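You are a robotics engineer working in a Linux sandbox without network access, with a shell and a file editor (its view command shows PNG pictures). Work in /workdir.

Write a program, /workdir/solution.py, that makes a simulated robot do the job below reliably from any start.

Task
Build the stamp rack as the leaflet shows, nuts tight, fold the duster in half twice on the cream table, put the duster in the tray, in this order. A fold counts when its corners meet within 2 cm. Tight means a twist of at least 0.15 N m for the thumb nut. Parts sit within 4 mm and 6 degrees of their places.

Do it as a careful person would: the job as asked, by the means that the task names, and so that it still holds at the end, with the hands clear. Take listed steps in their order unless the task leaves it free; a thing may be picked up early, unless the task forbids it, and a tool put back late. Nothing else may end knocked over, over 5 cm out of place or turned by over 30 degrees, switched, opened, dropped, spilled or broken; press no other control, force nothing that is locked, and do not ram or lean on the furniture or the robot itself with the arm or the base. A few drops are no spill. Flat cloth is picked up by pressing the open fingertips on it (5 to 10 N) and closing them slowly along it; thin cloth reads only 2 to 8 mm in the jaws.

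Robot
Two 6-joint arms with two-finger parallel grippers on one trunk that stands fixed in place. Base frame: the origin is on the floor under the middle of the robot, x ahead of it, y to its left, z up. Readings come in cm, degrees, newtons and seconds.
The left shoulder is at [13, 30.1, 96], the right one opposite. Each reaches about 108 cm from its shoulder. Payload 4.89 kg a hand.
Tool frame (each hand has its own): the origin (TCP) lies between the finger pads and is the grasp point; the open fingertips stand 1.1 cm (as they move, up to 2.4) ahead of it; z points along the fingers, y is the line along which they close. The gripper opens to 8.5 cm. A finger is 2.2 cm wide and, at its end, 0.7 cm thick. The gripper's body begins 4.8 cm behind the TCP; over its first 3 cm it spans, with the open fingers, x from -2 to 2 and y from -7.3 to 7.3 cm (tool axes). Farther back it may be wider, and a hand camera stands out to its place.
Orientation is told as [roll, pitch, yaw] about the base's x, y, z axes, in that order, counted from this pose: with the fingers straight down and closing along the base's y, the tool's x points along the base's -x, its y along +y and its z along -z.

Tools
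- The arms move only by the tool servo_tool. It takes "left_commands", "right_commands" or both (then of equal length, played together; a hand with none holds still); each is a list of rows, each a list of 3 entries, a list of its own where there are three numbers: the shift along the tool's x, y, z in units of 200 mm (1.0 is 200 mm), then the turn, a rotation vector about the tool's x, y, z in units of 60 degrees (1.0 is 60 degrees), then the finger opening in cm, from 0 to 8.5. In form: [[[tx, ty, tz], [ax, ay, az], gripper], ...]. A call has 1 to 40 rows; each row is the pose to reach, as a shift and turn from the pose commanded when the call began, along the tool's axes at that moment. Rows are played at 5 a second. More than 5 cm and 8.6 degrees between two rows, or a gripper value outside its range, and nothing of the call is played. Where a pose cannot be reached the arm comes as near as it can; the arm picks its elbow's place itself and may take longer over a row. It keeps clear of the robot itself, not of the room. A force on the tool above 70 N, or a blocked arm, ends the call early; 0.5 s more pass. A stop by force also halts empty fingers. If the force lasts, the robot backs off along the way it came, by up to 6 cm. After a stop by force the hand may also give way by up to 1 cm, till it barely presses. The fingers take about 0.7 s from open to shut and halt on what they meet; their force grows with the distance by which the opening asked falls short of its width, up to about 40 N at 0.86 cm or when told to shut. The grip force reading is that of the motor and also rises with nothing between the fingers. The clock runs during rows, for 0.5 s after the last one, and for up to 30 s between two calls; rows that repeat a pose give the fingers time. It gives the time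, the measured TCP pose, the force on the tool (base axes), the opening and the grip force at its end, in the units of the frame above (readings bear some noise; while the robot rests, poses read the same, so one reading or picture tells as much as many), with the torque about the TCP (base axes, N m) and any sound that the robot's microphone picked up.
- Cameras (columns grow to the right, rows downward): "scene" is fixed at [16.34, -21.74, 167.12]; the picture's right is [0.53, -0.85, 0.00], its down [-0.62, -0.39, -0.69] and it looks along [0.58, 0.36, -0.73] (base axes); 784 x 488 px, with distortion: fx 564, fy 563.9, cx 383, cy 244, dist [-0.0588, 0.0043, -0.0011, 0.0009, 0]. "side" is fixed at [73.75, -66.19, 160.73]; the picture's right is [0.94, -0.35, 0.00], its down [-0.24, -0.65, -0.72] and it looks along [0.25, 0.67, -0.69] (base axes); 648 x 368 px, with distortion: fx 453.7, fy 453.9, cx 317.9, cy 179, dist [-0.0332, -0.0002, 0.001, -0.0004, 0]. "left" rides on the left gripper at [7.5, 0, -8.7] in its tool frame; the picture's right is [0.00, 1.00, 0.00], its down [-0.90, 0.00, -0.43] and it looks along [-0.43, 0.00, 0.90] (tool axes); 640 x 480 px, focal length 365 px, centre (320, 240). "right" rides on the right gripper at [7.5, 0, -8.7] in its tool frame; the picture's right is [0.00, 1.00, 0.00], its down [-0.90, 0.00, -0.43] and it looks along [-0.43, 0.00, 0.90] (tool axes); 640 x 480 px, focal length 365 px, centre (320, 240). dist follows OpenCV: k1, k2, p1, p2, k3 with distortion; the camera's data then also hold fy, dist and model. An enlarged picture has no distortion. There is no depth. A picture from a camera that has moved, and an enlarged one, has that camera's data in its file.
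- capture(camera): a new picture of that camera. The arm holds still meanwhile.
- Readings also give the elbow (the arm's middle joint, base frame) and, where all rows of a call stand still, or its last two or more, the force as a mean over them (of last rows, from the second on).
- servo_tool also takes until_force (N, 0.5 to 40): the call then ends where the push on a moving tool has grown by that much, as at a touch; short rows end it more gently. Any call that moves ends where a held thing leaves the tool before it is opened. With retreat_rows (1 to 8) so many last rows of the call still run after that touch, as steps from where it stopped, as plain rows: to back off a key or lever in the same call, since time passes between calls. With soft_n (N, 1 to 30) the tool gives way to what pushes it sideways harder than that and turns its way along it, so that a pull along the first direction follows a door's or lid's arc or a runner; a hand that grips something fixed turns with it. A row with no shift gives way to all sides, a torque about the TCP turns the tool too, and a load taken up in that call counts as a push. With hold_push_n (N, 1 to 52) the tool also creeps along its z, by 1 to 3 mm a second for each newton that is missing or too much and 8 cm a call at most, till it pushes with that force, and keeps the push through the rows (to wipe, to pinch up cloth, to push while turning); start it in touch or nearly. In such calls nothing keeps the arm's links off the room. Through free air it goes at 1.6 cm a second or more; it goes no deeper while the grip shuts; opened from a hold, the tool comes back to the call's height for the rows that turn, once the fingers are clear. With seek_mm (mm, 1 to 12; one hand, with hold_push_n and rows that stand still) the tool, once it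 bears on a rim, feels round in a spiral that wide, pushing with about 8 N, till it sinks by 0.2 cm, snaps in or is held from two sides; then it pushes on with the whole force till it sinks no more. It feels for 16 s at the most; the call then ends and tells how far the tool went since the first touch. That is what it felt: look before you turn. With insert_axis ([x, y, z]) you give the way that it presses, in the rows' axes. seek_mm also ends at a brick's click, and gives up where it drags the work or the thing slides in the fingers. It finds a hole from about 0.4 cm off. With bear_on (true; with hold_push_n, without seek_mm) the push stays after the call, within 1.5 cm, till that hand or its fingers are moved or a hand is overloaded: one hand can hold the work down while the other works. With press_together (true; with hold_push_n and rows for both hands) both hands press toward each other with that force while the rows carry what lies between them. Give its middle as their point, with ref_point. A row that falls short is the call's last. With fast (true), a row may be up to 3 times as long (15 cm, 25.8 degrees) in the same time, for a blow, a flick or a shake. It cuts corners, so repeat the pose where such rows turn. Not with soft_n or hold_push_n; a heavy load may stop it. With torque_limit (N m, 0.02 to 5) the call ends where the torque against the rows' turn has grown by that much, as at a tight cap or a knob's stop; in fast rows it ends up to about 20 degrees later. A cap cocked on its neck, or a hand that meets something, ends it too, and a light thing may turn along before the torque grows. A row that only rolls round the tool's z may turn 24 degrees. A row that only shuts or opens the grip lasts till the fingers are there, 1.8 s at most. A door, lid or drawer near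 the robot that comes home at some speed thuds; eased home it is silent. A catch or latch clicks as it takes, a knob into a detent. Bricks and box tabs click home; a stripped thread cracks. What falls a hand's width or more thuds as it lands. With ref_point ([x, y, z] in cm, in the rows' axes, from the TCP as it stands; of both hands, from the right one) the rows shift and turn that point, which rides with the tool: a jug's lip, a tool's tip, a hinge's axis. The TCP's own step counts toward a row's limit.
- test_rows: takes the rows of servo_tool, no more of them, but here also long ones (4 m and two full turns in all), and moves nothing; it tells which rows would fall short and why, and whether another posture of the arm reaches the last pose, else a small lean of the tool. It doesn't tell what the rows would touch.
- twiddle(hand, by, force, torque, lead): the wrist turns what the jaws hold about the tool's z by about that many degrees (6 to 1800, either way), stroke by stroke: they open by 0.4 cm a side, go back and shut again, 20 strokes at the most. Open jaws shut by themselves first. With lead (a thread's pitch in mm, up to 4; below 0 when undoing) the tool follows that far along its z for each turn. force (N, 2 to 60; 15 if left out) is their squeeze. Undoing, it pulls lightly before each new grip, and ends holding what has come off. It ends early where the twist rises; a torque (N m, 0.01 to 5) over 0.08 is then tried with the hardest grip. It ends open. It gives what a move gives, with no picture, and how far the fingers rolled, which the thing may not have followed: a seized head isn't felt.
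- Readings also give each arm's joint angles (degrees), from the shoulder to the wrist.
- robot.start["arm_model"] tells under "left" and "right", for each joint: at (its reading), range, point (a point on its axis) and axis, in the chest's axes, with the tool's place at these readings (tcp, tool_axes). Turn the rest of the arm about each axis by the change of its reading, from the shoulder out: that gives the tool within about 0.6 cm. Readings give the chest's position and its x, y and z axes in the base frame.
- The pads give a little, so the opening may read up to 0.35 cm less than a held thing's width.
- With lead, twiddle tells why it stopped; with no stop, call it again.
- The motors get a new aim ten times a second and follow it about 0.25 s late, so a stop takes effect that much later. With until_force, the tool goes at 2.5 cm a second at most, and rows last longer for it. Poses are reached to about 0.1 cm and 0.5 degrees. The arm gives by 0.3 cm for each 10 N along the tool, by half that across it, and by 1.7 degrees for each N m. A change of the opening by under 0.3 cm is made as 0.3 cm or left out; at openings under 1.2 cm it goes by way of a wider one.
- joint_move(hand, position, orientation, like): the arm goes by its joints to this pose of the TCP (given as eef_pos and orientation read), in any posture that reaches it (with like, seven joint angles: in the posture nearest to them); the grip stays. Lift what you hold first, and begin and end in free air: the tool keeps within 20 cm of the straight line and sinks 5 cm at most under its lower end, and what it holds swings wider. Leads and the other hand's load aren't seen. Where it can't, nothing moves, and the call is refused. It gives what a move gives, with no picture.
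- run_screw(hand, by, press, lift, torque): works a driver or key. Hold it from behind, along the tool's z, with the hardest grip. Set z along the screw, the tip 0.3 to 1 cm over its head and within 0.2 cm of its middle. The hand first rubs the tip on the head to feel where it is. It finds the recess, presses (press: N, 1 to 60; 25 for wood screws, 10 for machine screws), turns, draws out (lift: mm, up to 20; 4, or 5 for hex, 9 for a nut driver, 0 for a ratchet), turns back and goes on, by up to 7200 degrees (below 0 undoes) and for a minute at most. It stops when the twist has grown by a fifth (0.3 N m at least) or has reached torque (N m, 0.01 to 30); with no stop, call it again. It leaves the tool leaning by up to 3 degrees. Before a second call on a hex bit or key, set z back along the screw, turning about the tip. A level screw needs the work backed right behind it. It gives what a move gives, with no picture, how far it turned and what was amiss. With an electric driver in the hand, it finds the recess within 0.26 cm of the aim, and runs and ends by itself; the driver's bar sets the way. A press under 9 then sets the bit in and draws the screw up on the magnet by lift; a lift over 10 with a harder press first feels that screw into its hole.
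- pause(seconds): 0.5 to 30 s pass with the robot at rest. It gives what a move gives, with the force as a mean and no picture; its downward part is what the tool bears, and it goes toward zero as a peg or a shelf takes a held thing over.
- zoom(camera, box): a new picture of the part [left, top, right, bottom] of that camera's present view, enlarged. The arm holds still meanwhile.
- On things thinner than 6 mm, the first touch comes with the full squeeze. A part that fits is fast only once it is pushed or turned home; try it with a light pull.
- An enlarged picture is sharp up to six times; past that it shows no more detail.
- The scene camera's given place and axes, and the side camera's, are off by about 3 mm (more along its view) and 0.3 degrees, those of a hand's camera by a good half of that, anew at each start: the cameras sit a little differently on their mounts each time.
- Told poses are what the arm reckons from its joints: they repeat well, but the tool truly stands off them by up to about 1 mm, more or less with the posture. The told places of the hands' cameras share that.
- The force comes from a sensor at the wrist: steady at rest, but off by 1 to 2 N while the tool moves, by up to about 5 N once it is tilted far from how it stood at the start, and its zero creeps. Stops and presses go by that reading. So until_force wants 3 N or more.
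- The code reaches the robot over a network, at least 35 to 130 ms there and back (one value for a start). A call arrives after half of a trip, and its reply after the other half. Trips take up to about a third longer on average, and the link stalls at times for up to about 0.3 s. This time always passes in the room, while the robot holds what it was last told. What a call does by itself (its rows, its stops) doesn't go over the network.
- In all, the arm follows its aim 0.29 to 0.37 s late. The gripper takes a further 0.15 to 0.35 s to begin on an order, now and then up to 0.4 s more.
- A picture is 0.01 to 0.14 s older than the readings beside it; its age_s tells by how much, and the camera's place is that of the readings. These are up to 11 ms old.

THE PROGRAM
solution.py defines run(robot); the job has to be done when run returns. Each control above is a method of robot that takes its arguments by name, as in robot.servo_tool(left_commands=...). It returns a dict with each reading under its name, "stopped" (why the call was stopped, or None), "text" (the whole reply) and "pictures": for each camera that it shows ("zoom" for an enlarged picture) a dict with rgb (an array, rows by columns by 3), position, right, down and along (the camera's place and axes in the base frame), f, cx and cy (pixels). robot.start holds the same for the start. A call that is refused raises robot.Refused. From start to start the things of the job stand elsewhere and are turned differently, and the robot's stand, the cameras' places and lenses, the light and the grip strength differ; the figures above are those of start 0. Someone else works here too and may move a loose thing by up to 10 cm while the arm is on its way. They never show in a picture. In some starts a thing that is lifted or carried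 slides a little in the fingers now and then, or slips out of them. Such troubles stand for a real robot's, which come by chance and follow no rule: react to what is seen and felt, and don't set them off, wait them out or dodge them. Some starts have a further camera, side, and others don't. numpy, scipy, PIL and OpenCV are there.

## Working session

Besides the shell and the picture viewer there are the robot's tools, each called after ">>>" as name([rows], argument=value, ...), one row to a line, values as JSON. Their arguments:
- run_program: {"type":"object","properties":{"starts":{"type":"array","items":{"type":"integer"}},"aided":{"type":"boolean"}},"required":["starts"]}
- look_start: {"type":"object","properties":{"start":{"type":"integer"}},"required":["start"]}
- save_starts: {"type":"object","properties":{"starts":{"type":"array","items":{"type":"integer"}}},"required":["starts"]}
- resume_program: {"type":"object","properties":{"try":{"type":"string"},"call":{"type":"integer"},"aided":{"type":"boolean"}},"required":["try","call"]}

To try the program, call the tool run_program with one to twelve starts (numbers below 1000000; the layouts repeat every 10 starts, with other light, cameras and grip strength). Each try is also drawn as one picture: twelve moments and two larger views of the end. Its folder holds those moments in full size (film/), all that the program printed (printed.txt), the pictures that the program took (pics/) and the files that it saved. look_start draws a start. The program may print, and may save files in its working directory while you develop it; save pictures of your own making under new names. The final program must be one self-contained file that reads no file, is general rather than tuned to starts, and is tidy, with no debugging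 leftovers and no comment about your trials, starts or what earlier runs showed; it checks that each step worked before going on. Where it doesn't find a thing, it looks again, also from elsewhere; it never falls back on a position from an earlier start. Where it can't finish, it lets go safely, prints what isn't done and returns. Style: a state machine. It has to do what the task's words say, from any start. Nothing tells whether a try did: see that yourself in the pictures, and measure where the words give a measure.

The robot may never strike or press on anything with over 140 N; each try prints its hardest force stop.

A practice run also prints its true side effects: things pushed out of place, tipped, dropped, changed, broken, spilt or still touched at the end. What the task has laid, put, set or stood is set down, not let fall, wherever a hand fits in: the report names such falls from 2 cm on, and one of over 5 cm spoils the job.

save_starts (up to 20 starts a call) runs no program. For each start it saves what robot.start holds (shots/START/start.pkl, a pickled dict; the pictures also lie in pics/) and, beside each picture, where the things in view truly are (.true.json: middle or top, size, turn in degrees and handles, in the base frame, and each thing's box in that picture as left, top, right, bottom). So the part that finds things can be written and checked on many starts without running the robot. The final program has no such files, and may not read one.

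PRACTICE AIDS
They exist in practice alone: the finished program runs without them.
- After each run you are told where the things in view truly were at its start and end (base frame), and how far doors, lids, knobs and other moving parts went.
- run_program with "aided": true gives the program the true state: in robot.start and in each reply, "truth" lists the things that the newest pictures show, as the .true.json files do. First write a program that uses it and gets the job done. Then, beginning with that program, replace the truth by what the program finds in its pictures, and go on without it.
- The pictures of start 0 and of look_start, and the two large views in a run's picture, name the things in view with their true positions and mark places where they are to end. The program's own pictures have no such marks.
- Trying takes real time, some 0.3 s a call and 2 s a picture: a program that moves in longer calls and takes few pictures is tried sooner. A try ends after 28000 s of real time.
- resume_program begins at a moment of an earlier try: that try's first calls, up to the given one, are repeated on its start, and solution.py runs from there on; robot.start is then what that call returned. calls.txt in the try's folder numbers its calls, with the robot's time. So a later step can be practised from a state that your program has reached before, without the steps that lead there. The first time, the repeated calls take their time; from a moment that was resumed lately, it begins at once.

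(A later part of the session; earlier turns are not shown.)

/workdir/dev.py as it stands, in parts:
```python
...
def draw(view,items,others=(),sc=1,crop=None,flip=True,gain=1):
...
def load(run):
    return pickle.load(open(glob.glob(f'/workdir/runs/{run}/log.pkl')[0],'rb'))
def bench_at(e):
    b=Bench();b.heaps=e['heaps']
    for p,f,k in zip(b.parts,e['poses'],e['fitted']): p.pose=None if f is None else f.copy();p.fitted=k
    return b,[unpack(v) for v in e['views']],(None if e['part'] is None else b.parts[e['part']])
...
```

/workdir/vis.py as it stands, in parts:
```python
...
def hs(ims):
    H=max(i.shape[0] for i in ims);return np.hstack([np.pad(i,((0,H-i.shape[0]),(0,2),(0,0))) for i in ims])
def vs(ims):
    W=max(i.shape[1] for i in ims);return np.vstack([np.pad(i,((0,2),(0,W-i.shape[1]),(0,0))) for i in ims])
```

>>> run_program(starts=[40,41,42,43,44,45,47,48], aided=true)

```text
start 40: the program ran to its end; ended at 419 s after 252 calls; force stops 0; side effects: none; picture: runs/012_start40/film.png
truly, at the start (base frame, cm): stamp rack base middle [90.7, 48.0, 75.1], turned -90.0 degrees; small ink pad middle [90.5, 68.0, 74.8], turned -90.0 degrees; rack post middle [81.5, 69.0, 80.0], turned -90.0 degrees; rack post middle [81.5, 51.0, 80.0], turned -90.0 degrees; slotted bar middle [67.5, 60.0, 76.9], turned -90.0 degrees; round stamp middle [80.5, 60.0, 78.5], turned -90.0 degrees; round stamp middle [73.7, 43.9, 76.9], turned -76.0 degrees; round stamp middle [80.5, 64.6, 78.5], turned -90.0 degrees; thumb nut middle [83.6, 73.4, 74.7], turned -115.0 degrees; thumb nut middle [62.2, 51.2, 74.7], turned -169.0 degrees; stamp knob middle [87.6, 62.7, 75.1], turned -34.0 degrees; stamp knob middle [74.0, 60.0, 76.7], turned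 90.0 degrees; stamp knob middle [76.1, 52.8, 76.7], turned -120.0 degrees; duster middle [82.4, 24.0, 75.9], its own corners [[76.5, 17.2, 74.1], [73.1, 26.1, 75.0], [86.7, 27.1, 74.1], [90.4, 15.4, 74.1]], 32% lying open; cream table top [98.5, 29.0, 74.0], turned -90.0 degrees; duster tray top [82.2, -10.0, 74.4], turned -65.0 degrees
truly, at the end (base frame, cm): stamp rack base middle [90.3, 48.3, 75.1], turned -91.0 degrees; small ink pad middle [90.3, 48.3, 76.4], turned -91.0 degrees; rack post middle [90.5, 57.1, 80.2], turned -93.0 degrees; rack post middle [90.2, 39.5, 80.2], turned -93.0 degrees; slotted bar middle [90.1, 48.2, 84.7], turned -91.0 degrees; round stamp middle [90.4, 53.3, 83.2], turned -88.0 degrees; round stamp middle [73.7, 43.9, 76.9], turned -76.0 degrees; round stamp middle [80.5, 64.6, 78.5], turned -90.0 degrees; thumb nut middle [90.5, 57.1, 85.7], turned 147.0 degrees; thumb nut middle [90.2, 39.5, 85.7], turned 172.0 degrees; stamp knob middle [87.6, 62.7, 75.1], turned -34.0 degrees; stamp knob middle [74.0, 60.0, 76.7], turned 90.0 degrees; stamp knob middle [76.1, 52.8, 76.7], turned -120.0 degrees; duster middle [82.4, 24.0, 75.9], its own corners [[76.5, 17.2, 74.1], [73.1, 26.1, 75.0], [86.7, 27.1, 74.1], [90.4, 15.4, 74.1]], 32% lying open; cream table top [98.5, 29.0, 74.0], turned -90.0 degrees; duster tray top [82.2, -10.0, 74.4], turned -65.0 degrees
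[213 374s] >> assemble: the red stamp does not show in its place
[226 391s] >> assemble: the next part is not in sight
[239 405s] >> assemble: the next part is not in sight
[252 419s] >> assemble: the next part is not in sight
[252 419s] >> END real 604 pics 77

start 41: the program ran to its end; ended at 473 s after 289 calls; force stops 0; side effects: none; picture: runs/012_start41/film.png
truly, at the start (base frame, cm): stamp rack base middle [95.4, 47.2, 75.1], turned -90.0 degrees; small ink pad middle [97.6, 65.9, 74.8], turned -70.0 degrees; rack post middle [86.5, 64.0, 80.0], turned -90.0 degrees; rack post middle [86.5, 46.0, 80.0], turned -90.0 degrees; slotted bar middle [72.5, 55.0, 76.9], turned -90.0 degrees; round stamp middle [85.5, 55.0, 78.5], turned -90.0 degrees; round stamp middle [78.8, 63.8, 78.5], turned 44.0 degrees; round stamp middle [85.5, 59.6, 78.5], turned -90.0 degrees; thumb nut middle [74.1, 39.8, 74.7], turned 69.0 degrees; thumb nut middle [85.4, 39.1, 74.7], turned -44.0 degrees; stamp knob middle [97.0, 71.2, 75.1], turned 21.0 degrees; stamp knob middle [79.0, 55.0, 76.7], turned 90.0 degrees; stamp knob middle [65.2, 52.0, 75.1], turned -142.0 degrees; duster middle [83.2, 11.2, 75.8], its own corners [[77.2, 2.0, 74.1], [75.5, 13.2, 75.9], [88.6, 15.6, 74.1], [93.4, 7.1, 74.4]], 29% lying open; cream table top [103.5, 24.0, 74.0], turned -90.0 degrees; duster tray top [81.7, -15.4, 74.4], turned -84.0 degrees
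truly, at the end (base frame, cm): stamp rack base middle [94.2, 45.3, 75.1], turned -91.0 degrees; small ink pad middle [94.2, 45.3, 76.4], turned 89.0 degrees; rack post middle [94.4, 54.1, 80.2], turned -94.0 degrees; rack post middle [94.0, 36.5, 80.2], turned -93.0 degrees; slotted bar middle [93.9, 45.3, 84.7], turned -91.0 degrees; round stamp middle [94.2, 50.3, 83.2], turned -93.0 degrees; round stamp middle [78.8, 63.8, 78.5], turned 44.0 degrees; round stamp middle [85.5, 59.6, 78.5], turned -90.0 degrees; thumb nut middle [94.0, 36.5, 85.7], turned -31.0 degrees; thumb nut middle [94.4, 54.1, 85.7], turned -81.0 degrees; stamp knob middle [97.0, 71.2, 75.1], turned 21.0 degrees; stamp knob middle [79.0, 55.0, 76.7], turned 90.0 degrees; stamp knob middle [65.2, 52.0, 75.1], turned -142.0 degrees; duster middle [83.2, 11.2, 75.8], its own corners [[77.2, 2.0, 74.1], [75.5, 13.2, 75.9], [88.6, 15.6, 74.1], [93.4, 7.1, 74.4]], 29% lying open; cream table top [103.5, 24.0, 74.0], turned -90.0 degrees; duster tray top [81.7, -15.4, 74.4], turned -84.0 degrees
[250 432s] >> assemble: the red stamp does not show in its place
[263 446s] >> assemble: the next part is not in sight
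[276 460s] >> assemble: the next part is not in sight
[289 473s] >> assemble: the next part is not in sight
[289 473s] >> END real 666 pics 85

start 42: the program ran to its end; ended at 768 s after 485 calls; force stops 0; side effects: none; picture: runs/012_start42/film.png
truly, at the start (base frame, cm): stamp rack base middle [94.9, 41.6, 75.1], turned -91.0 degrees; small ink pad middle [89.6, 62.4, 74.8], turned -101.0 degrees; rack post middle [81.5, 64.0, 80.0], turned -90.0 degrees; rack post middle [81.5, 46.0, 80.0], turned -90.0 degrees; slotted bar middle [67.5, 55.0, 76.9], turned -90.0 degrees; round stamp middle [80.5, 55.0, 78.5], turned -90.0 degrees; round stamp middle [86.8, 53.0, 75.4], turned -180.0 degrees; round stamp middle [80.5, 59.6, 78.5], turned -90.0 degrees; thumb nut middle [71.3, 68.7, 75.2], turned 179.0 degrees; thumb nut middle [88.4, 72.0, 74.7], turned -73.0 degrees; stamp knob middle [76.8, 43.4, 76.7], turned 3.0 degrees; stamp knob middle [74.0, 55.0, 76.7], turned 90.0 degrees; stamp knob middle [60.2, 53.9, 75.1], turned 81.0 degrees; duster middle [86.0, 9.7, 76.0], its own corners [[78.9, 2.6, 74.1], [79.4, 14.1, 76.5], [92.1, 12.5, 74.1], [92.6, 1.4, 74.2]], 29% lying open; cream table top [98.5, 24.0, 74.0], turned -90.0 degrees; duster tray top [77.7, -13.9, 74.4], turned -51.0 degrees
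truly, at the end (base frame, cm): stamp rack base middle [94.6, 41.5, 75.1], turned -91.0 degrees; small ink pad middle [94.6, 41.5, 76.4], turned -91.0 degrees; rack post middle [94.7, 50.3, 80.2], turned -92.0 degrees; rack post middle [94.5, 32.8, 80.2], turned -92.0 degrees; slotted bar middle [94.4, 41.5, 84.7], turned -90.0 degrees; round stamp middle [94.5, 46.4, 83.2], turned -88.0 degrees; round stamp middle [94.6, 41.4, 83.2], turned -87.0 degrees; round stamp middle [94.7, 36.4, 83.2], turned -91.0 degrees; thumb nut middle [94.7, 50.3, 85.7], turned 150.0 degrees; thumb nut middle [94.5, 32.8, 85.7], turned -150.0 degrees; stamp knob middle [94.5, 46.4, 86.4], turned 77.0 degrees; stamp knob middle [94.7, 36.4, 86.4], turned 165.0 degrees; stamp knob middle [94.6, 41.4, 86.4], turned 141.0 degrees; duster middle [86.0, 9.7, 76.0], its own corners [[78.9, 2.6, 74.1], [79.4, 14.1, 76.5], [92.1, 12.5, 74.1], [92.6, 1.4, 74.2]], 29% lying open; cream table top [98.5, 24.0, 74.0], turned -90.0 degrees; duster tray top [77.7, -13.9, 74.4], turned -51.0 degrees
[20 25s] >> assemble: the pad is no longer where it was
[249 452s] >> assemble: the red stamp does not show in its place
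[339 576s] >> assemble: the green stamp does not show in its place
[485 768s] >> END real 1065 pics 132

start 43: the program ran to its end; ended at 567 s after 359 calls; force stops 0; side effects: none; picture: runs/012_start43/film.png
truly, at the start (base frame, cm): stamp rack base middle [98.6, 39.3, 75.1], turned -97.0 degrees; small ink pad middle [95.9, 57.0, 74.8], turned -95.0 degrees; rack post middle [86.5, 59.0, 80.0], turned -90.0 degrees; rack post middle [86.5, 41.0, 80.0], turned -90.0 degrees; slotted bar middle [72.5, 50.0, 76.9], turned -90.0 degrees; round stamp middle [85.5, 50.0, 78.5], turned -90.0 degrees; round stamp middle [75.9, 35.8, 76.9], turned -66.0 degrees; round stamp middle [85.5, 54.6, 78.5], turned -90.0 degrees; thumb nut middle [88.6, 34.5, 74.7], turned 10.0 degrees; thumb nut middle [79.2, 63.9, 75.2], turned -6.0 degrees; stamp knob middle [82.5, 31.0, 75.1], turned 129.0 degrees; stamp knob middle [79.0, 50.0, 76.7], turned 90.0 degrees; stamp knob middle [94.5, 63.5, 75.1], turned 15.0 degrees; duster middle [92.5, 12.8, 75.7], its own corners [[87.4, 2.7, 74.1], [84.5, 14.2, 76.2], [95.0, 18.3, 74.1], [104.7, 8.1, 74.5]], 36% lying open; cream table top [103.5, 19.0, 74.0], turned -90.0 degrees; duster tray top [85.1, -16.9, 74.4], turned -79.0 degrees
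truly, at the end (base frame, cm): stamp rack base middle [93.8, 39.6, 75.1], turned -95.0 degrees; small ink pad middle [93.8, 39.6, 76.4], turned -95.0 degrees; rack post middle [94.7, 48.4, 80.2], turned -98.0 degrees; rack post middle [93.0, 30.9, 80.2], turned -97.0 degrees; slotted bar middle [93.6, 39.6, 84.7], turned -95.0 degrees; round stamp middle [94.2, 44.5, 83.2], turned -93.0 degrees; round stamp middle [75.9, 35.8, 76.9], turned -66.0 degrees; round stamp middle [85.5, 54.6, 78.5], turned -90.0 degrees; thumb nut middle [93.0, 30.9, 85.7], turned -72.0 degrees; thumb nut middle [94.7, 48.4, 85.7], turned -36.0 degrees; stamp knob middle [82.5, 31.0, 75.1], turned 129.0 degrees; stamp knob middle [79.0, 50.0, 76.7], turned 90.0 degrees; stamp knob middle [94.5, 63.5, 75.1], turned 15.0 degrees; duster middle [92.5, 12.8, 75.7], its own corners [[87.4, 2.7, 74.1], [84.5, 14.2, 76.2], [95.0, 18.3, 74.1], [104.7, 8.1, 74.5]], 36% lying open; cream table top [103.5, 19.0, 74.0], turned -90.0 degrees; duster tray top [85.1, -16.9, 74.4], turned -79.0 degrees
[150 209s] >> assemble: the nut has swung in the fingers
[270 465s] >> assemble: the nut does not show in its place
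[324 528s] >> assemble: the red stamp does not show in its place
[337 542s] >> assemble: the next part is not in sight
[350 556s] >> assemble: the next part is not in sight
[359 567s] >> survey: the rack's base is not in sight
[359 567s] >> END real 798 pics 110

start 44: the program ran to its end; ended at 826 s after 524 calls; force stops 0; side effects: none; picture: runs/012_start44/film.png
truly, at the start (base frame, cm): stamp rack base middle [95.8, 41.5, 75.1], turned -93.0 degrees; small ink pad middle [98.2, 61.9, 74.8], turned -83.0 degrees; rack post middle [86.5, 59.0, 80.0], turned -90.0 degrees; rack post middle [86.5, 41.0, 80.0], turned -90.0 degrees; slotted bar middle [72.5, 50.0, 76.9], turned -90.0 degrees; round stamp middle [85.5, 50.0, 78.5], turned -90.0 degrees; round stamp middle [99.4, 65.4, 76.4], turned 156.0 degrees; round stamp middle [85.5, 54.6, 78.5], turned -90.0 degrees; thumb nut middle [82.4, 41.0, 76.3], turned 107.0 degrees; thumb nut middle [64.9, 44.5, 74.7], turned -92.0 degrees; stamp knob middle [87.4, 36.5, 75.1], turned -120.0 degrees; stamp knob middle [79.0, 50.0, 76.7], turned 90.0 degrees; stamp knob middle [72.8, 29.5, 75.2], turned -137.0 degrees; duster middle [86.4, 9.7, 75.6], its own corners [[81.6, 0.6, 74.1], [77.9, 10.7, 74.1], [91.4, 14.9, 74.1], [97.9, 7.8, 74.4]], 33% lying open; cream table top [103.5, 19.0, 74.0], turned -90.0 degrees; duster tray top [86.6, -19.4, 74.4], turned -107.0 degrees
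truly, at the end (base frame, cm): stamp rack base middle [93.8, 41.3, 75.1], turned -91.0 degrees; small ink pad middle [93.8, 41.3, 76.4], turned 89.0 degrees; rack post middle [94.0, 50.1, 80.2], turned -92.0 degrees; rack post middle [93.7, 32.5, 80.2], turned -93.0 degrees; slotted bar middle [93.6, 41.3, 84.7], turned -91.0 degrees; round stamp middle [93.9, 46.2, 83.2], turned -95.0 degrees; round stamp middle [93.7, 41.2, 83.2], turned -94.0 degrees; round stamp middle [93.8, 36.2, 83.2], turned -89.0 degrees; thumb nut middle [94.0, 50.0, 85.7], turned 83.0 degrees; thumb nut middle [93.7, 32.5, 85.7], turned -123.0 degrees; stamp knob middle [93.7, 41.2, 86.4], turned -75.0 degrees; stamp knob middle [93.9, 46.2, 86.4], turned 163.0 degrees; stamp knob middle [93.8, 36.2, 86.4], turned 39.0 degrees; duster middle [86.4, 9.7, 75.6], its own corners [[81.6, 0.6, 74.1], [77.9, 10.7, 74.1], [91.4, 14.9, 74.1], [97.9, 7.8, 74.4]], 33% lying open; cream table top [103.5, 19.0, 74.0], turned -90.0 degrees; duster tray top [86.6, -19.4, 74.4], turned -107.0 degrees
[27 32s] >> place_base: the fingers did not get the knob squarely
[264 484s] >> assemble: the nut does not show in its place
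[317 548s] >> assemble: the red stamp does not show in its place
[385 641s] >> assemble: the green stamp does not show in its place
[485 780s] >> assemble: the next part is not in sight
[498 795s] >> assemble: the next part is not in sight
[511 810s] >> assemble: the next part is not in sight
[524 826s] >> assemble: the next part is not in sight
[524 826s] >> END real 1097 pics 168

start 45: the program ran to its end; ended at 368 s after 240 calls; force stops 0; side effects: none; picture: runs/012_start45/film.png
truly, at the start (base frame, cm): stamp rack base middle [91.3, 39.4, 75.1], turned -89.0 degrees; small ink pad middle [92.0, 58.9, 74.8], turned -76.0 degrees; rack post middle [81.5, 59.0, 80.0], turned -90.0 degrees; rack post middle [81.5, 41.0, 80.0], turned -90.0 degrees; slotted bar middle [67.5, 50.0, 76.9], turned -90.0 degrees; round stamp middle [80.5, 50.0, 78.5], turned -90.0 degrees; round stamp middle [85.2, 36.6, 75.6], turned -54.0 degrees; round stamp middle [80.5, 54.6, 78.5], turned -90.0 degrees; thumb nut middle [73.3, 64.3, 74.7], turned 36.0 degrees; thumb nut middle [95.7, 61.8, 74.7], turned -127.0 degrees; stamp knob middle [74.6, 31.4, 75.1], turned 179.0 degrees; stamp knob middle [74.0, 50.0, 76.7], turned 90.0 degrees; stamp knob middle [90.6, 52.9, 75.1], turned 164.0 degrees; duster middle [81.3, 7.0, 75.7], its own corners [[70.6, 1.3, 74.1], [73.6, 13.3, 75.0], [87.1, 8.0, 74.1], [81.7, -0.1, 76.6]], 34% lying open; cream table top [98.5, 19.0, 74.0], turned -90.0 degrees; duster tray top [78.1, -20.2, 74.4], turned -84.0 degrees
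truly, at the end (base frame, cm): stamp rack base middle [90.2, 39.7, 75.1], turned -84.0 degrees; small ink pad middle [90.3, 39.7, 76.4], turned -84.0 degrees; rack post middle [89.4, 48.4, 80.2], turned -84.0 degrees; rack post middle [91.1, 30.9, 80.2], turned -86.0 degrees; slotted bar middle [90.0, 39.7, 84.7], turned -84.0 degrees; round stamp middle [80.5, 50.0, 78.5], turned -90.0 degrees; round stamp middle [74.1, 27.0, 75.6], turned -62.0 degrees; round stamp middle [80.5, 54.6, 78.5], turned -90.0 degrees; thumb nut middle [91.1, 30.9, 85.7], turned -71.0 degrees; thumb nut middle [91.1, 73.4, 74.8], turned 81.0 degrees; stamp knob middle [74.6, 31.4, 75.1], turned 179.0 degrees; stamp knob middle [74.0, 50.0, 76.7], turned 90.0 degrees; stamp knob middle [65.9, 69.3, 75.3], turned 91.0 degrees; duster middle [81.3, 7.0, 75.7], its own corners [[70.6, 1.3, 74.1], [73.6, 13.3, 75.0], [87.1, 8.0, 74.1], [81.7, -0.1, 76.6]], 34% lying open; cream table top [98.5, 19.0, 74.0], turned -90.0 degrees; duster tray top [78.1, -20.2, 74.4], turned -84.0 degrees
[30 33s] >> place_base: the blue stamp slipped out of the fingers
[201 328s] >> assemble: the nut slipped out of the fingers
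[214 342s] >> assemble: the next part is not in sight
[227 355s] >> assemble: the next part is not in sight
[240 368s] >> assemble: the next part is not in sight
[240 368s] >> END real 507 pics 80

start 47: the program ran to its end; ended at 437 s after 265 calls; force stops 0; side effects: none; picture: runs/012_start47/film.png
truly, at the start (base frame, cm): stamp rack base middle [91.1, 51.8, 75.1], turned -93.0 degrees; small ink pad middle [90.8, 69.1, 74.8], turned -94.0 degrees; rack post middle [81.5, 69.0, 80.0], turned -90.0 degrees; rack post middle [81.5, 51.0, 80.0], turned -90.0 degrees; slotted bar middle [67.5, 60.0, 76.9], turned -90.0 degrees; round stamp middle [80.5, 60.0, 78.5], turned -90.0 degrees; round stamp middle [61.3, 59.9, 76.9], turned 66.0 degrees; round stamp middle [80.5, 64.6, 78.5], turned -90.0 degrees; thumb nut middle [93.1, 76.1, 74.7], turned 141.0 degrees; thumb nut middle [82.5, 54.9, 76.3], turned 74.0 degrees; stamp knob middle [78.8, 43.3, 75.1], turned 36.0 degrees; stamp knob middle [74.0, 60.0, 76.7], turned 90.0 degrees; stamp knob middle [77.8, 77.2, 75.1], turned -104.0 degrees; duster middle [85.2, 24.9, 75.8], its own corners [[79.4, 17.8, 74.1], [76.5, 26.5, 74.6], [91.5, 30.0, 74.1], [90.5, 14.0, 74.1]], 33% lying open; cream table top [98.5, 29.0, 74.0], turned -90.0 degrees; duster tray top [80.0, -9.5, 74.4], turned -87.0 degrees
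truly, at the end (base frame, cm): stamp rack base middle [90.8, 52.0, 75.1], turned -93.0 degrees; small ink pad middle [90.7, 52.0, 76.4], turned -93.0 degrees; rack post middle [91.2, 60.8, 80.2], turned -96.0 degrees; rack post middle [90.3, 43.2, 80.2], turned -95.0 degrees; slotted bar middle [90.6, 52.1, 84.7], turned -93.0 degrees; round stamp middle [91.0, 57.0, 83.2], turned -89.0 degrees; round stamp middle [61.3, 59.9, 76.9], turned 66.0 degrees; round stamp middle [80.5, 64.6, 78.5], turned -90.0 degrees; thumb nut middle [91.2, 60.8, 85.7], turned 56.0 degrees; thumb nut middle [90.3, 43.2, 85.7], turned 88.0 degrees; stamp knob middle [78.8, 43.3, 75.1], turned 36.0 degrees; stamp knob middle [74.0, 60.0, 76.7], turned 90.0 degrees; stamp knob middle [77.8, 77.2, 75.1], turned -104.0 degrees; duster middle [85.2, 24.9, 75.8], its own corners [[79.4, 17.8, 74.1], [76.5, 26.5, 74.6], [91.5, 30.0, 74.1], [90.5, 14.0, 74.1]], 33% lying open; cream table top [98.5, 29.0, 74.0], turned -90.0 degrees; duster tray top [80.0, -9.5, 74.4], turned -87.0 degrees
[149 249s] >> assemble: the nut is no longer where it was
[226 395s] >> assemble: the red stamp does not show in its place
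[239 409s] >> assemble: the next part is not in sight
[252 423s] >> assemble: the next part is not in sight
[265 437s] >> assemble: the next part is not in sight
[265 437s] >> END real 636 pics 86

start 48: the program ran to its end; ended at 543 s after 341 calls; force stops 0; side effects: none; picture: runs/012_start48/film.png
truly, at the start (base frame, cm): stamp rack base middle [94.6, 53.1, 75.1], turned -90.0 degrees; small ink pad middle [90.1, 70.1, 74.8], turned -88.0 degrees; rack post middle [81.5, 74.0, 80.0], turned -90.0 degrees; rack post middle [81.5, 56.0, 80.0], turned -90.0 degrees; slotted bar middle [67.5, 65.0, 76.9], turned -90.0 degrees; round stamp middle [80.5, 65.0, 78.5], turned -90.0 degrees; round stamp middle [76.0, 50.6, 76.9], turned -86.0 degrees; round stamp middle [80.5, 69.6, 78.5], turned -90.0 degrees; thumb nut middle [91.9, 79.8, 74.7], turned -64.0 degrees; thumb nut middle [60.9, 66.4, 74.7], turned 48.0 degrees; stamp knob middle [68.1, 79.3, 75.1], turned 76.0 degrees; stamp knob middle [74.0, 65.0, 76.7], turned 90.0 degrees; stamp knob middle [84.4, 82.6, 75.1], turned -4.0 degrees; duster middle [78.7, 22.1, 76.0], its own corners [[72.4, 17.9, 74.1], [71.4, 27.4, 75.8], [83.4, 24.0, 74.1], [86.2, 13.7, 74.1]], 31% lying open; cream table top [98.5, 34.0, 74.0], turned -90.0 degrees; duster tray top [76.2, -5.1, 74.4], turned -70.0 degrees
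truly, at the end (base frame, cm): stamp rack base middle [90.4, 53.3, 75.1], turned -91.0 degrees; small ink pad middle [90.4, 53.3, 76.4], turned -91.0 degrees; rack post middle [90.6, 62.1, 80.2], turned -93.0 degrees; rack post middle [90.3, 44.5, 80.2], turned -93.0 degrees; slotted bar middle [90.2, 53.3, 84.7], turned -90.0 degrees; round stamp middle [90.5, 58.3, 83.2], turned -88.0 degrees; round stamp middle [76.0, 50.6, 76.9], turned -86.0 degrees; round stamp middle [80.5, 69.6, 78.5], turned -90.0 degrees; thumb nut middle [90.5, 62.1, 85.7], turned -122.0 degrees; thumb nut middle [90.3, 44.5, 85.7], turned -4.0 degrees; stamp knob middle [68.1, 79.3, 75.1], turned 76.0 degrees; stamp knob middle [74.0, 65.0, 76.7], turned 90.0 degrees; stamp knob middle [84.4, 82.6, 75.1], turned -4.0 degrees; duster middle [78.7, 22.1, 76.0], its own corners [[72.4, 17.9, 74.1], [71.4, 27.4, 75.8], [83.4, 24.0, 74.1], [86.2, 13.7, 74.1]], 31% lying open; cream table top [98.5, 34.0, 74.0], turned -90.0 degrees; duster tray top [76.2, -5.1, 74.4], turned -70.0 degrees
[189 311s] >> assemble: the left hand stopped on its way (stopped in row 2 (left hand): the held thing left th
[190 313s] >> regroup: the nut slipped out of the fingers
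[245 430s] >> assemble: the nut does not show in its place
[298 496s] >> assemble: the red stamp does not show in its place
[315 515s] >> assemble: the red stamp is no longer where it was
[328 529s] >> assemble: the next part is not in sight
[341 543s] >> assemble: the next part is not in sight
[341 543s] >> END real 753 pics 106
```

```bash
cd /workdir && export PYTHONPATH=$PYTHONPATH:/workdir; for k in "red stamp" "blue stamp" "green stamp" nut knob post pad bar; do echo "$k: $(grep -h "seen $k" runs/012_start4[0234]/log.txt | sed "s/.*seen $k //; s/ \[.*//; s/ colour /c/" | sort | awk '{a[NR]=$0} END{for(i=1;i<=NR;i+=int(NR/12)+1) printf "%s ",a[i]}')"; done; grep -n "survey\|review" runs/012_start45/log.txt | cut -c1-420 | sed -n '1p;3p;6p'; grep "survey" runs/012_start44/log.txt | cut -c1-300 | tail -5| head -2;  grep -B6 -m1 "swung" runs/012_start43/log.txt | cut -c1-120; grep "#.*\(survey\|review\)" runs/012_start43/log.txt | cut -c1-30 | tr '\n' ' '
```

```text
red stamp: 0.10/192c0/48 0.16/184c0/37 0.36/145c18/58 0.38/145c19/58 0.40/192c19/58 0.41/190c19/59 0.45/199c22/59 0.53/76c1/13 0.63/83c16/26 
blue stamp: 0.29/150c25/57 0.30/149c25/58 0.30/150c26/57 0.30/151c27/58 0.33/224c27/57 0.35/152c30/58 0.37/220c29/57 0.53/82c9/20 0.56/76c7/18 
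green stamp: 0.26/145c20/52 0.27/145c20/53 0.27/146c21/52 0.28/143c21/52 0.29/146c25/52 0.33/199c22/53 0.37/193c27/53 0.44/117c15/31 0.46/119c17/30 0.49/79c2/14 0.52/74c3/17 
nut: 0.01/64c3/56 0.07/42c3/41 0.12/61c2/55 0.68/59c48/48 0.71/72c48/74 0.73/59c54/54 0.75/60c53/53 0.77/61c53/53 0.79/32c39/39 0.80/32c40/40 0.84/26c39/39 
knob: 0.37/80c51/64 0.38/81c51/64 0.39/80c51/64 0.40/78c53/66 0.45/109c96/106 0.46/111c88/106 0.46/111c89/106 0.50/82c66/74 0.57/46c49/53 0.58/47c48/53 0.66/46c48/53 
post: 0.41/80c49/58 0.50/67c52/58 0.58/63c53/58 0.61/61c53/57 0.62/66c55/62 0.63/66c57/62 0.65/65c58/62 0.65/90c58/62 0.67/65c57/62 0.68/67c58/62 0.78/98c48/52 0.83/98c47/52 
pad: 0.04/93c0/66 0.71/67c66/66 0.73/69c66/66 0.77/87c53/55 0.79/74c53/55 0.80/74c54/56 0.82/97c66/66 0.83/110c66/66 0.86/110c66/66 0.86/97c66/66 0.93/63c33/33 
bar: 0.67/216c88/94 0.69/219c88/96 0.72/179c63/77 0.76/225c82/99 0.77/226c81/100 0.81/222c76/99 0.82/223c76/95 0.83/220c80/100 0.86/113c43/55 0.87/113c43/55 
1:[17 12s] #0 survey board:[74.5 49.9 75.3]/0 base:[91.3 39.3 75.1]/0 bar:[67.4 49.9 76.9]/0 post:[81.5 40.9 80. ]/0 post:[81.5 58.9 80. ]/0 pad:[92.1 58.8 74.8]/0 red stamp:[80.5 49.9 78.5]/0 blue stamp:[85.2 36.5 75.6]/88 green stamp:[80.5 54.5 78.5]/0 knob:[74.6 31.2 75.1]/0 knob:[90.5 52.8 75.1]/180 knob:[74.  49.9 76.7]/0 nut:[95.6 61.7 74.7]/0 nut:[73.2 64.3 74.7]/0
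13:[43 49s] #5 review board:[74.5 49.9 75.3]/0 base:[91.3 39.3 75.1]/0 bar:[67.4 49.9 76.9]/0 post:[81.5 40.9 80. ]/0 post:[81.5 58.9 80. ]/0 pad:[92.1 58.8 74.8]/0 red stamp:[80.5 49.9 78.5]/0 blue stamp:[74.  26.8 75.5]/90 green stamp:[80.5 54.5 78.5]/0 knob:[74.6 31.2 75.1]/0 knob:[90.5 52.8 75.1]/180 knob:[74.  49.9 76.7]/0 nut:[95.6 61.7 74.7]/0 nut:[73.2 64.3 74.7]/0
129:[214 342s] #43 review board:[74.5 49.9 75.3]/0 base:[90.5 39.6 75.1]/0 red stamp:[80.5 49.9 78.5]/0 blue stamp:[74.  26.8 75.5]/90 green stamp:[80.5 54.5 78.5]/0 knob:[74.6 31.2 75.1]/0 knob:[65.8 69.2 75.2]/74 knob:[74.  49.9 76.7]/0 nut:MISSING
[326 558s] #63 survey board:[79.5 50.  75.3]/0 base:[93.8 41.  75.1]/0 red stamp:MISSING blue stamp:[72.1 17.  76.9]/0 green stamp:[85.5 54.6 78.5]/0 knob:[81.7 33.5 75.1]/0 knob:[72.7 29.6 75.2]/71 knob:[79.  50.  76.7]/0
[394 651s] #80 survey board:[79.5 50.  75.3]/0 base:[93.8 41.  75.1]/0 green stamp:MISSING knob:[81.7 33.5 75.1]/0 knob:[72.7 29.6 75.2]/71 knob:[79.  50.  76.7]/0
[142 200s] #31 hover nut [77.15 24.59 74.7 ] err [ 0.05 -0.01  0.  ] tilt 0/0
[145 205s] grip nut 2.45 [0.05 0.01 0.02] [-0.2 -0.2  0.4]
[146 205s] hold nut 0.58/24 [-0.03  0.01 -0.  ]
[146 205s] #32 taken nut [77.18 24.61 74.7 ] err [ 0.08  0.01 -0.  ] tilt 0/0
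[150 209s] watch nut 0.48/24 [ 0.12 -0.01 -0.06] [ 0.    8.02 -0.  ]
[150 209s] #33 held nut [93.98 30.69 90.59] err [ 0.08 -0.01  0.09] tilt 8/1
[150 209s] >> assemble: the nut has swung in the fingers
[17 12s] #0 survey board:[79.7 [163 228s] #34 survey board:[7 [167 233s] #35 review board:[7 [212 336s] #42 review board:[7 [279 476s] #52 survey board:[7 [283 480s] #53 review board:[7 [298 498s] #57 review board:[7 [333 538s] #65 survey board:[7 [337 542s] #66 review board:[7 [346 552s] #67 survey board:[7 [350 556s] #68 review board:[7 [359 567s] #69 survey board:[7 
```

```bash
cd /workdir && export PYTHONPATH=$PYTHONPATH:/workdir && grep "#.*survey" runs/012_start44/log.txt | cut -c1-200 | tail -3; grep -B4 -m1 "next part" runs/012_start44/log.txt | cut -c1-130;  grep -B3 -m1 "nut does not show" runs/012_start4[38]/log.txt | cut -c1-130; grep -B5 -m1 "squarely" runs/012_start44/log.txt | cut -c1-130; grep "seen knob" runs/012_start44/log.txt | cut -c1-80 | tail -9; python3 - <<'EOF'
from dev import *
L=load('012_start45');ims=[]
for n in (42,44):
    b,views,_=bench_at(L[n])
    for v in views[:2]: ims.append(draw(v,[],crop=((91.1,73.4,74.8),14,288)))
for r,n in (('012_start43',33),('012_start43',51)):
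    b,(v,),p=bench_at(load(r)[n]);ims.append(cv2.resize(draw(v,[(p.shape,p.pose)],sc=1.01),(384,288)))
b,views,_=bench_at(load('012_start43')[69])
cv2.imwrite('tmp/a.png',vs([hs(ims[:4]),hs(ims[4:]+[cv2.resize(draw(v,[]),(384,288)) for v in views[2:]])]))
EOF
```

```text
[494 791s] #105 survey board:[79.5 50.  75.3]/0 base:[93.8 41.  75.1]/0 red stamp:MISSING
[507 806s] #107 survey board:[79.5 50.  75.3]/0 base:[93.8 41.  75.1]/0 red stamp:MISSING
[520 821s] #109 survey board:[79.5 50.  75.3]/0 base:[93.8 41.1 75.1]/0 red stamp:MISSING
[485 780s] seen knob 0.46/111 colour 89/106 [-0.01 -0.04  0.  ]
[485 780s] seen knob 0.39/79 colour 54/67 [-0.04 -0.06  0.  ]
[485 780s] seen red stamp 0.37/147 colour 18/59 [-0.07  0.17 -0.09]
[485 780s] #104 review board:[79.5 50.  75.3]/0 base:[93.8 41.  75.1]/0 red stamp:MISSING
[485 780s] >> assemble: the next part is not in sight
runs/012_start43/log.txt-[267 462s] tight nut 2182 [94.51 48.4  87.67] [-0.5 -0.7  1.2] -0.16 stopped in row 9 (left hand): the to
runs/012_start43/log.txt-[270 465s] seen nut 0.73/42 colour 11/40 [ 0.13 -0.04  0.  ]
runs/012_start43/log.txt-[270 465s] #51 fitted nut [94.52 48.43 85.7 ] err [-0.08  0.03  0.  ] tilt 0/0
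runs/012_start43/log.txt:[270 465s] >> assemble: the nut does not show in its place
--
runs/012_start48/log.txt-[242 426s] tight nut 2181 [90.44 62.06 87.48] [0.  0.7 1.7] -0.03 stopped in row 17 (left hand): the torq
runs/012_start48/log.txt-[245 430s] seen nut 0.67/42 colour 13/41 [-0.09  0.04  0.  ]
runs/012_start48/log.txt-[245 430s] #46 fitted nut [90.46 62.05 85.7 ] err [-0.14 -0.05  0.  ] tilt 0/0
runs/012_start48/log.txt:[245 430s] >> assemble: the nut does not show in its place
[21 22s] #1 inspect knob [87.42 36.56 75.1 ] err [0.02 0.06 0.  ] tilt 0/0
[21 22s] take knob yaw 90 slant -10 w 2.6 op 3.4 cost 17 [84.54 27.02 74.  ]
[23 26s] confirm knob 0.66/51 [-0.04 -0.01  0.  ]
[23 26s] #2 hover knob [87.38 36.55 75.1 ] err [-0.02  0.05  0.  ] tilt 0/0
[26 31s] grip knob 0.00 [ 0.06 -0.03 -0.  ] [ 0.4 -0.3 -0.1]
[27 32s] >> place_base: the fingers did not get the knob squarely
[498 795s] seen knob 0.37/80 colour 51/64 [-0.02  0.    0.  ]
[498 795s] seen knob 0.45/111 colour 88/106 [-0.02 -0.02  0.  ]
[498 795s] seen knob 0.41/79 colour 52/67 [-0.05 -0.07  0.  ]
[511 810s] seen knob 0.39/80 colour 51/64 [0. 0. 0.]
[511 810s] seen knob 0.46/111 colour 88/106 [-0.02 -0.02  0.  ]
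[511 810s] seen knob 0.40/78 colour 51/66 [-0.04 -0.06  0.  ]
[524 826s] seen knob 0.38/81 colour 51/64 [-0.  0.  0.]
[524 826s] seen knob 0.46/111 colour 89/106 [-0.01 -0.03  0.  ]
[524 826s] seen knob 0.40/78 colour 53/66 [-0.04 -0.07  0.  ]
```

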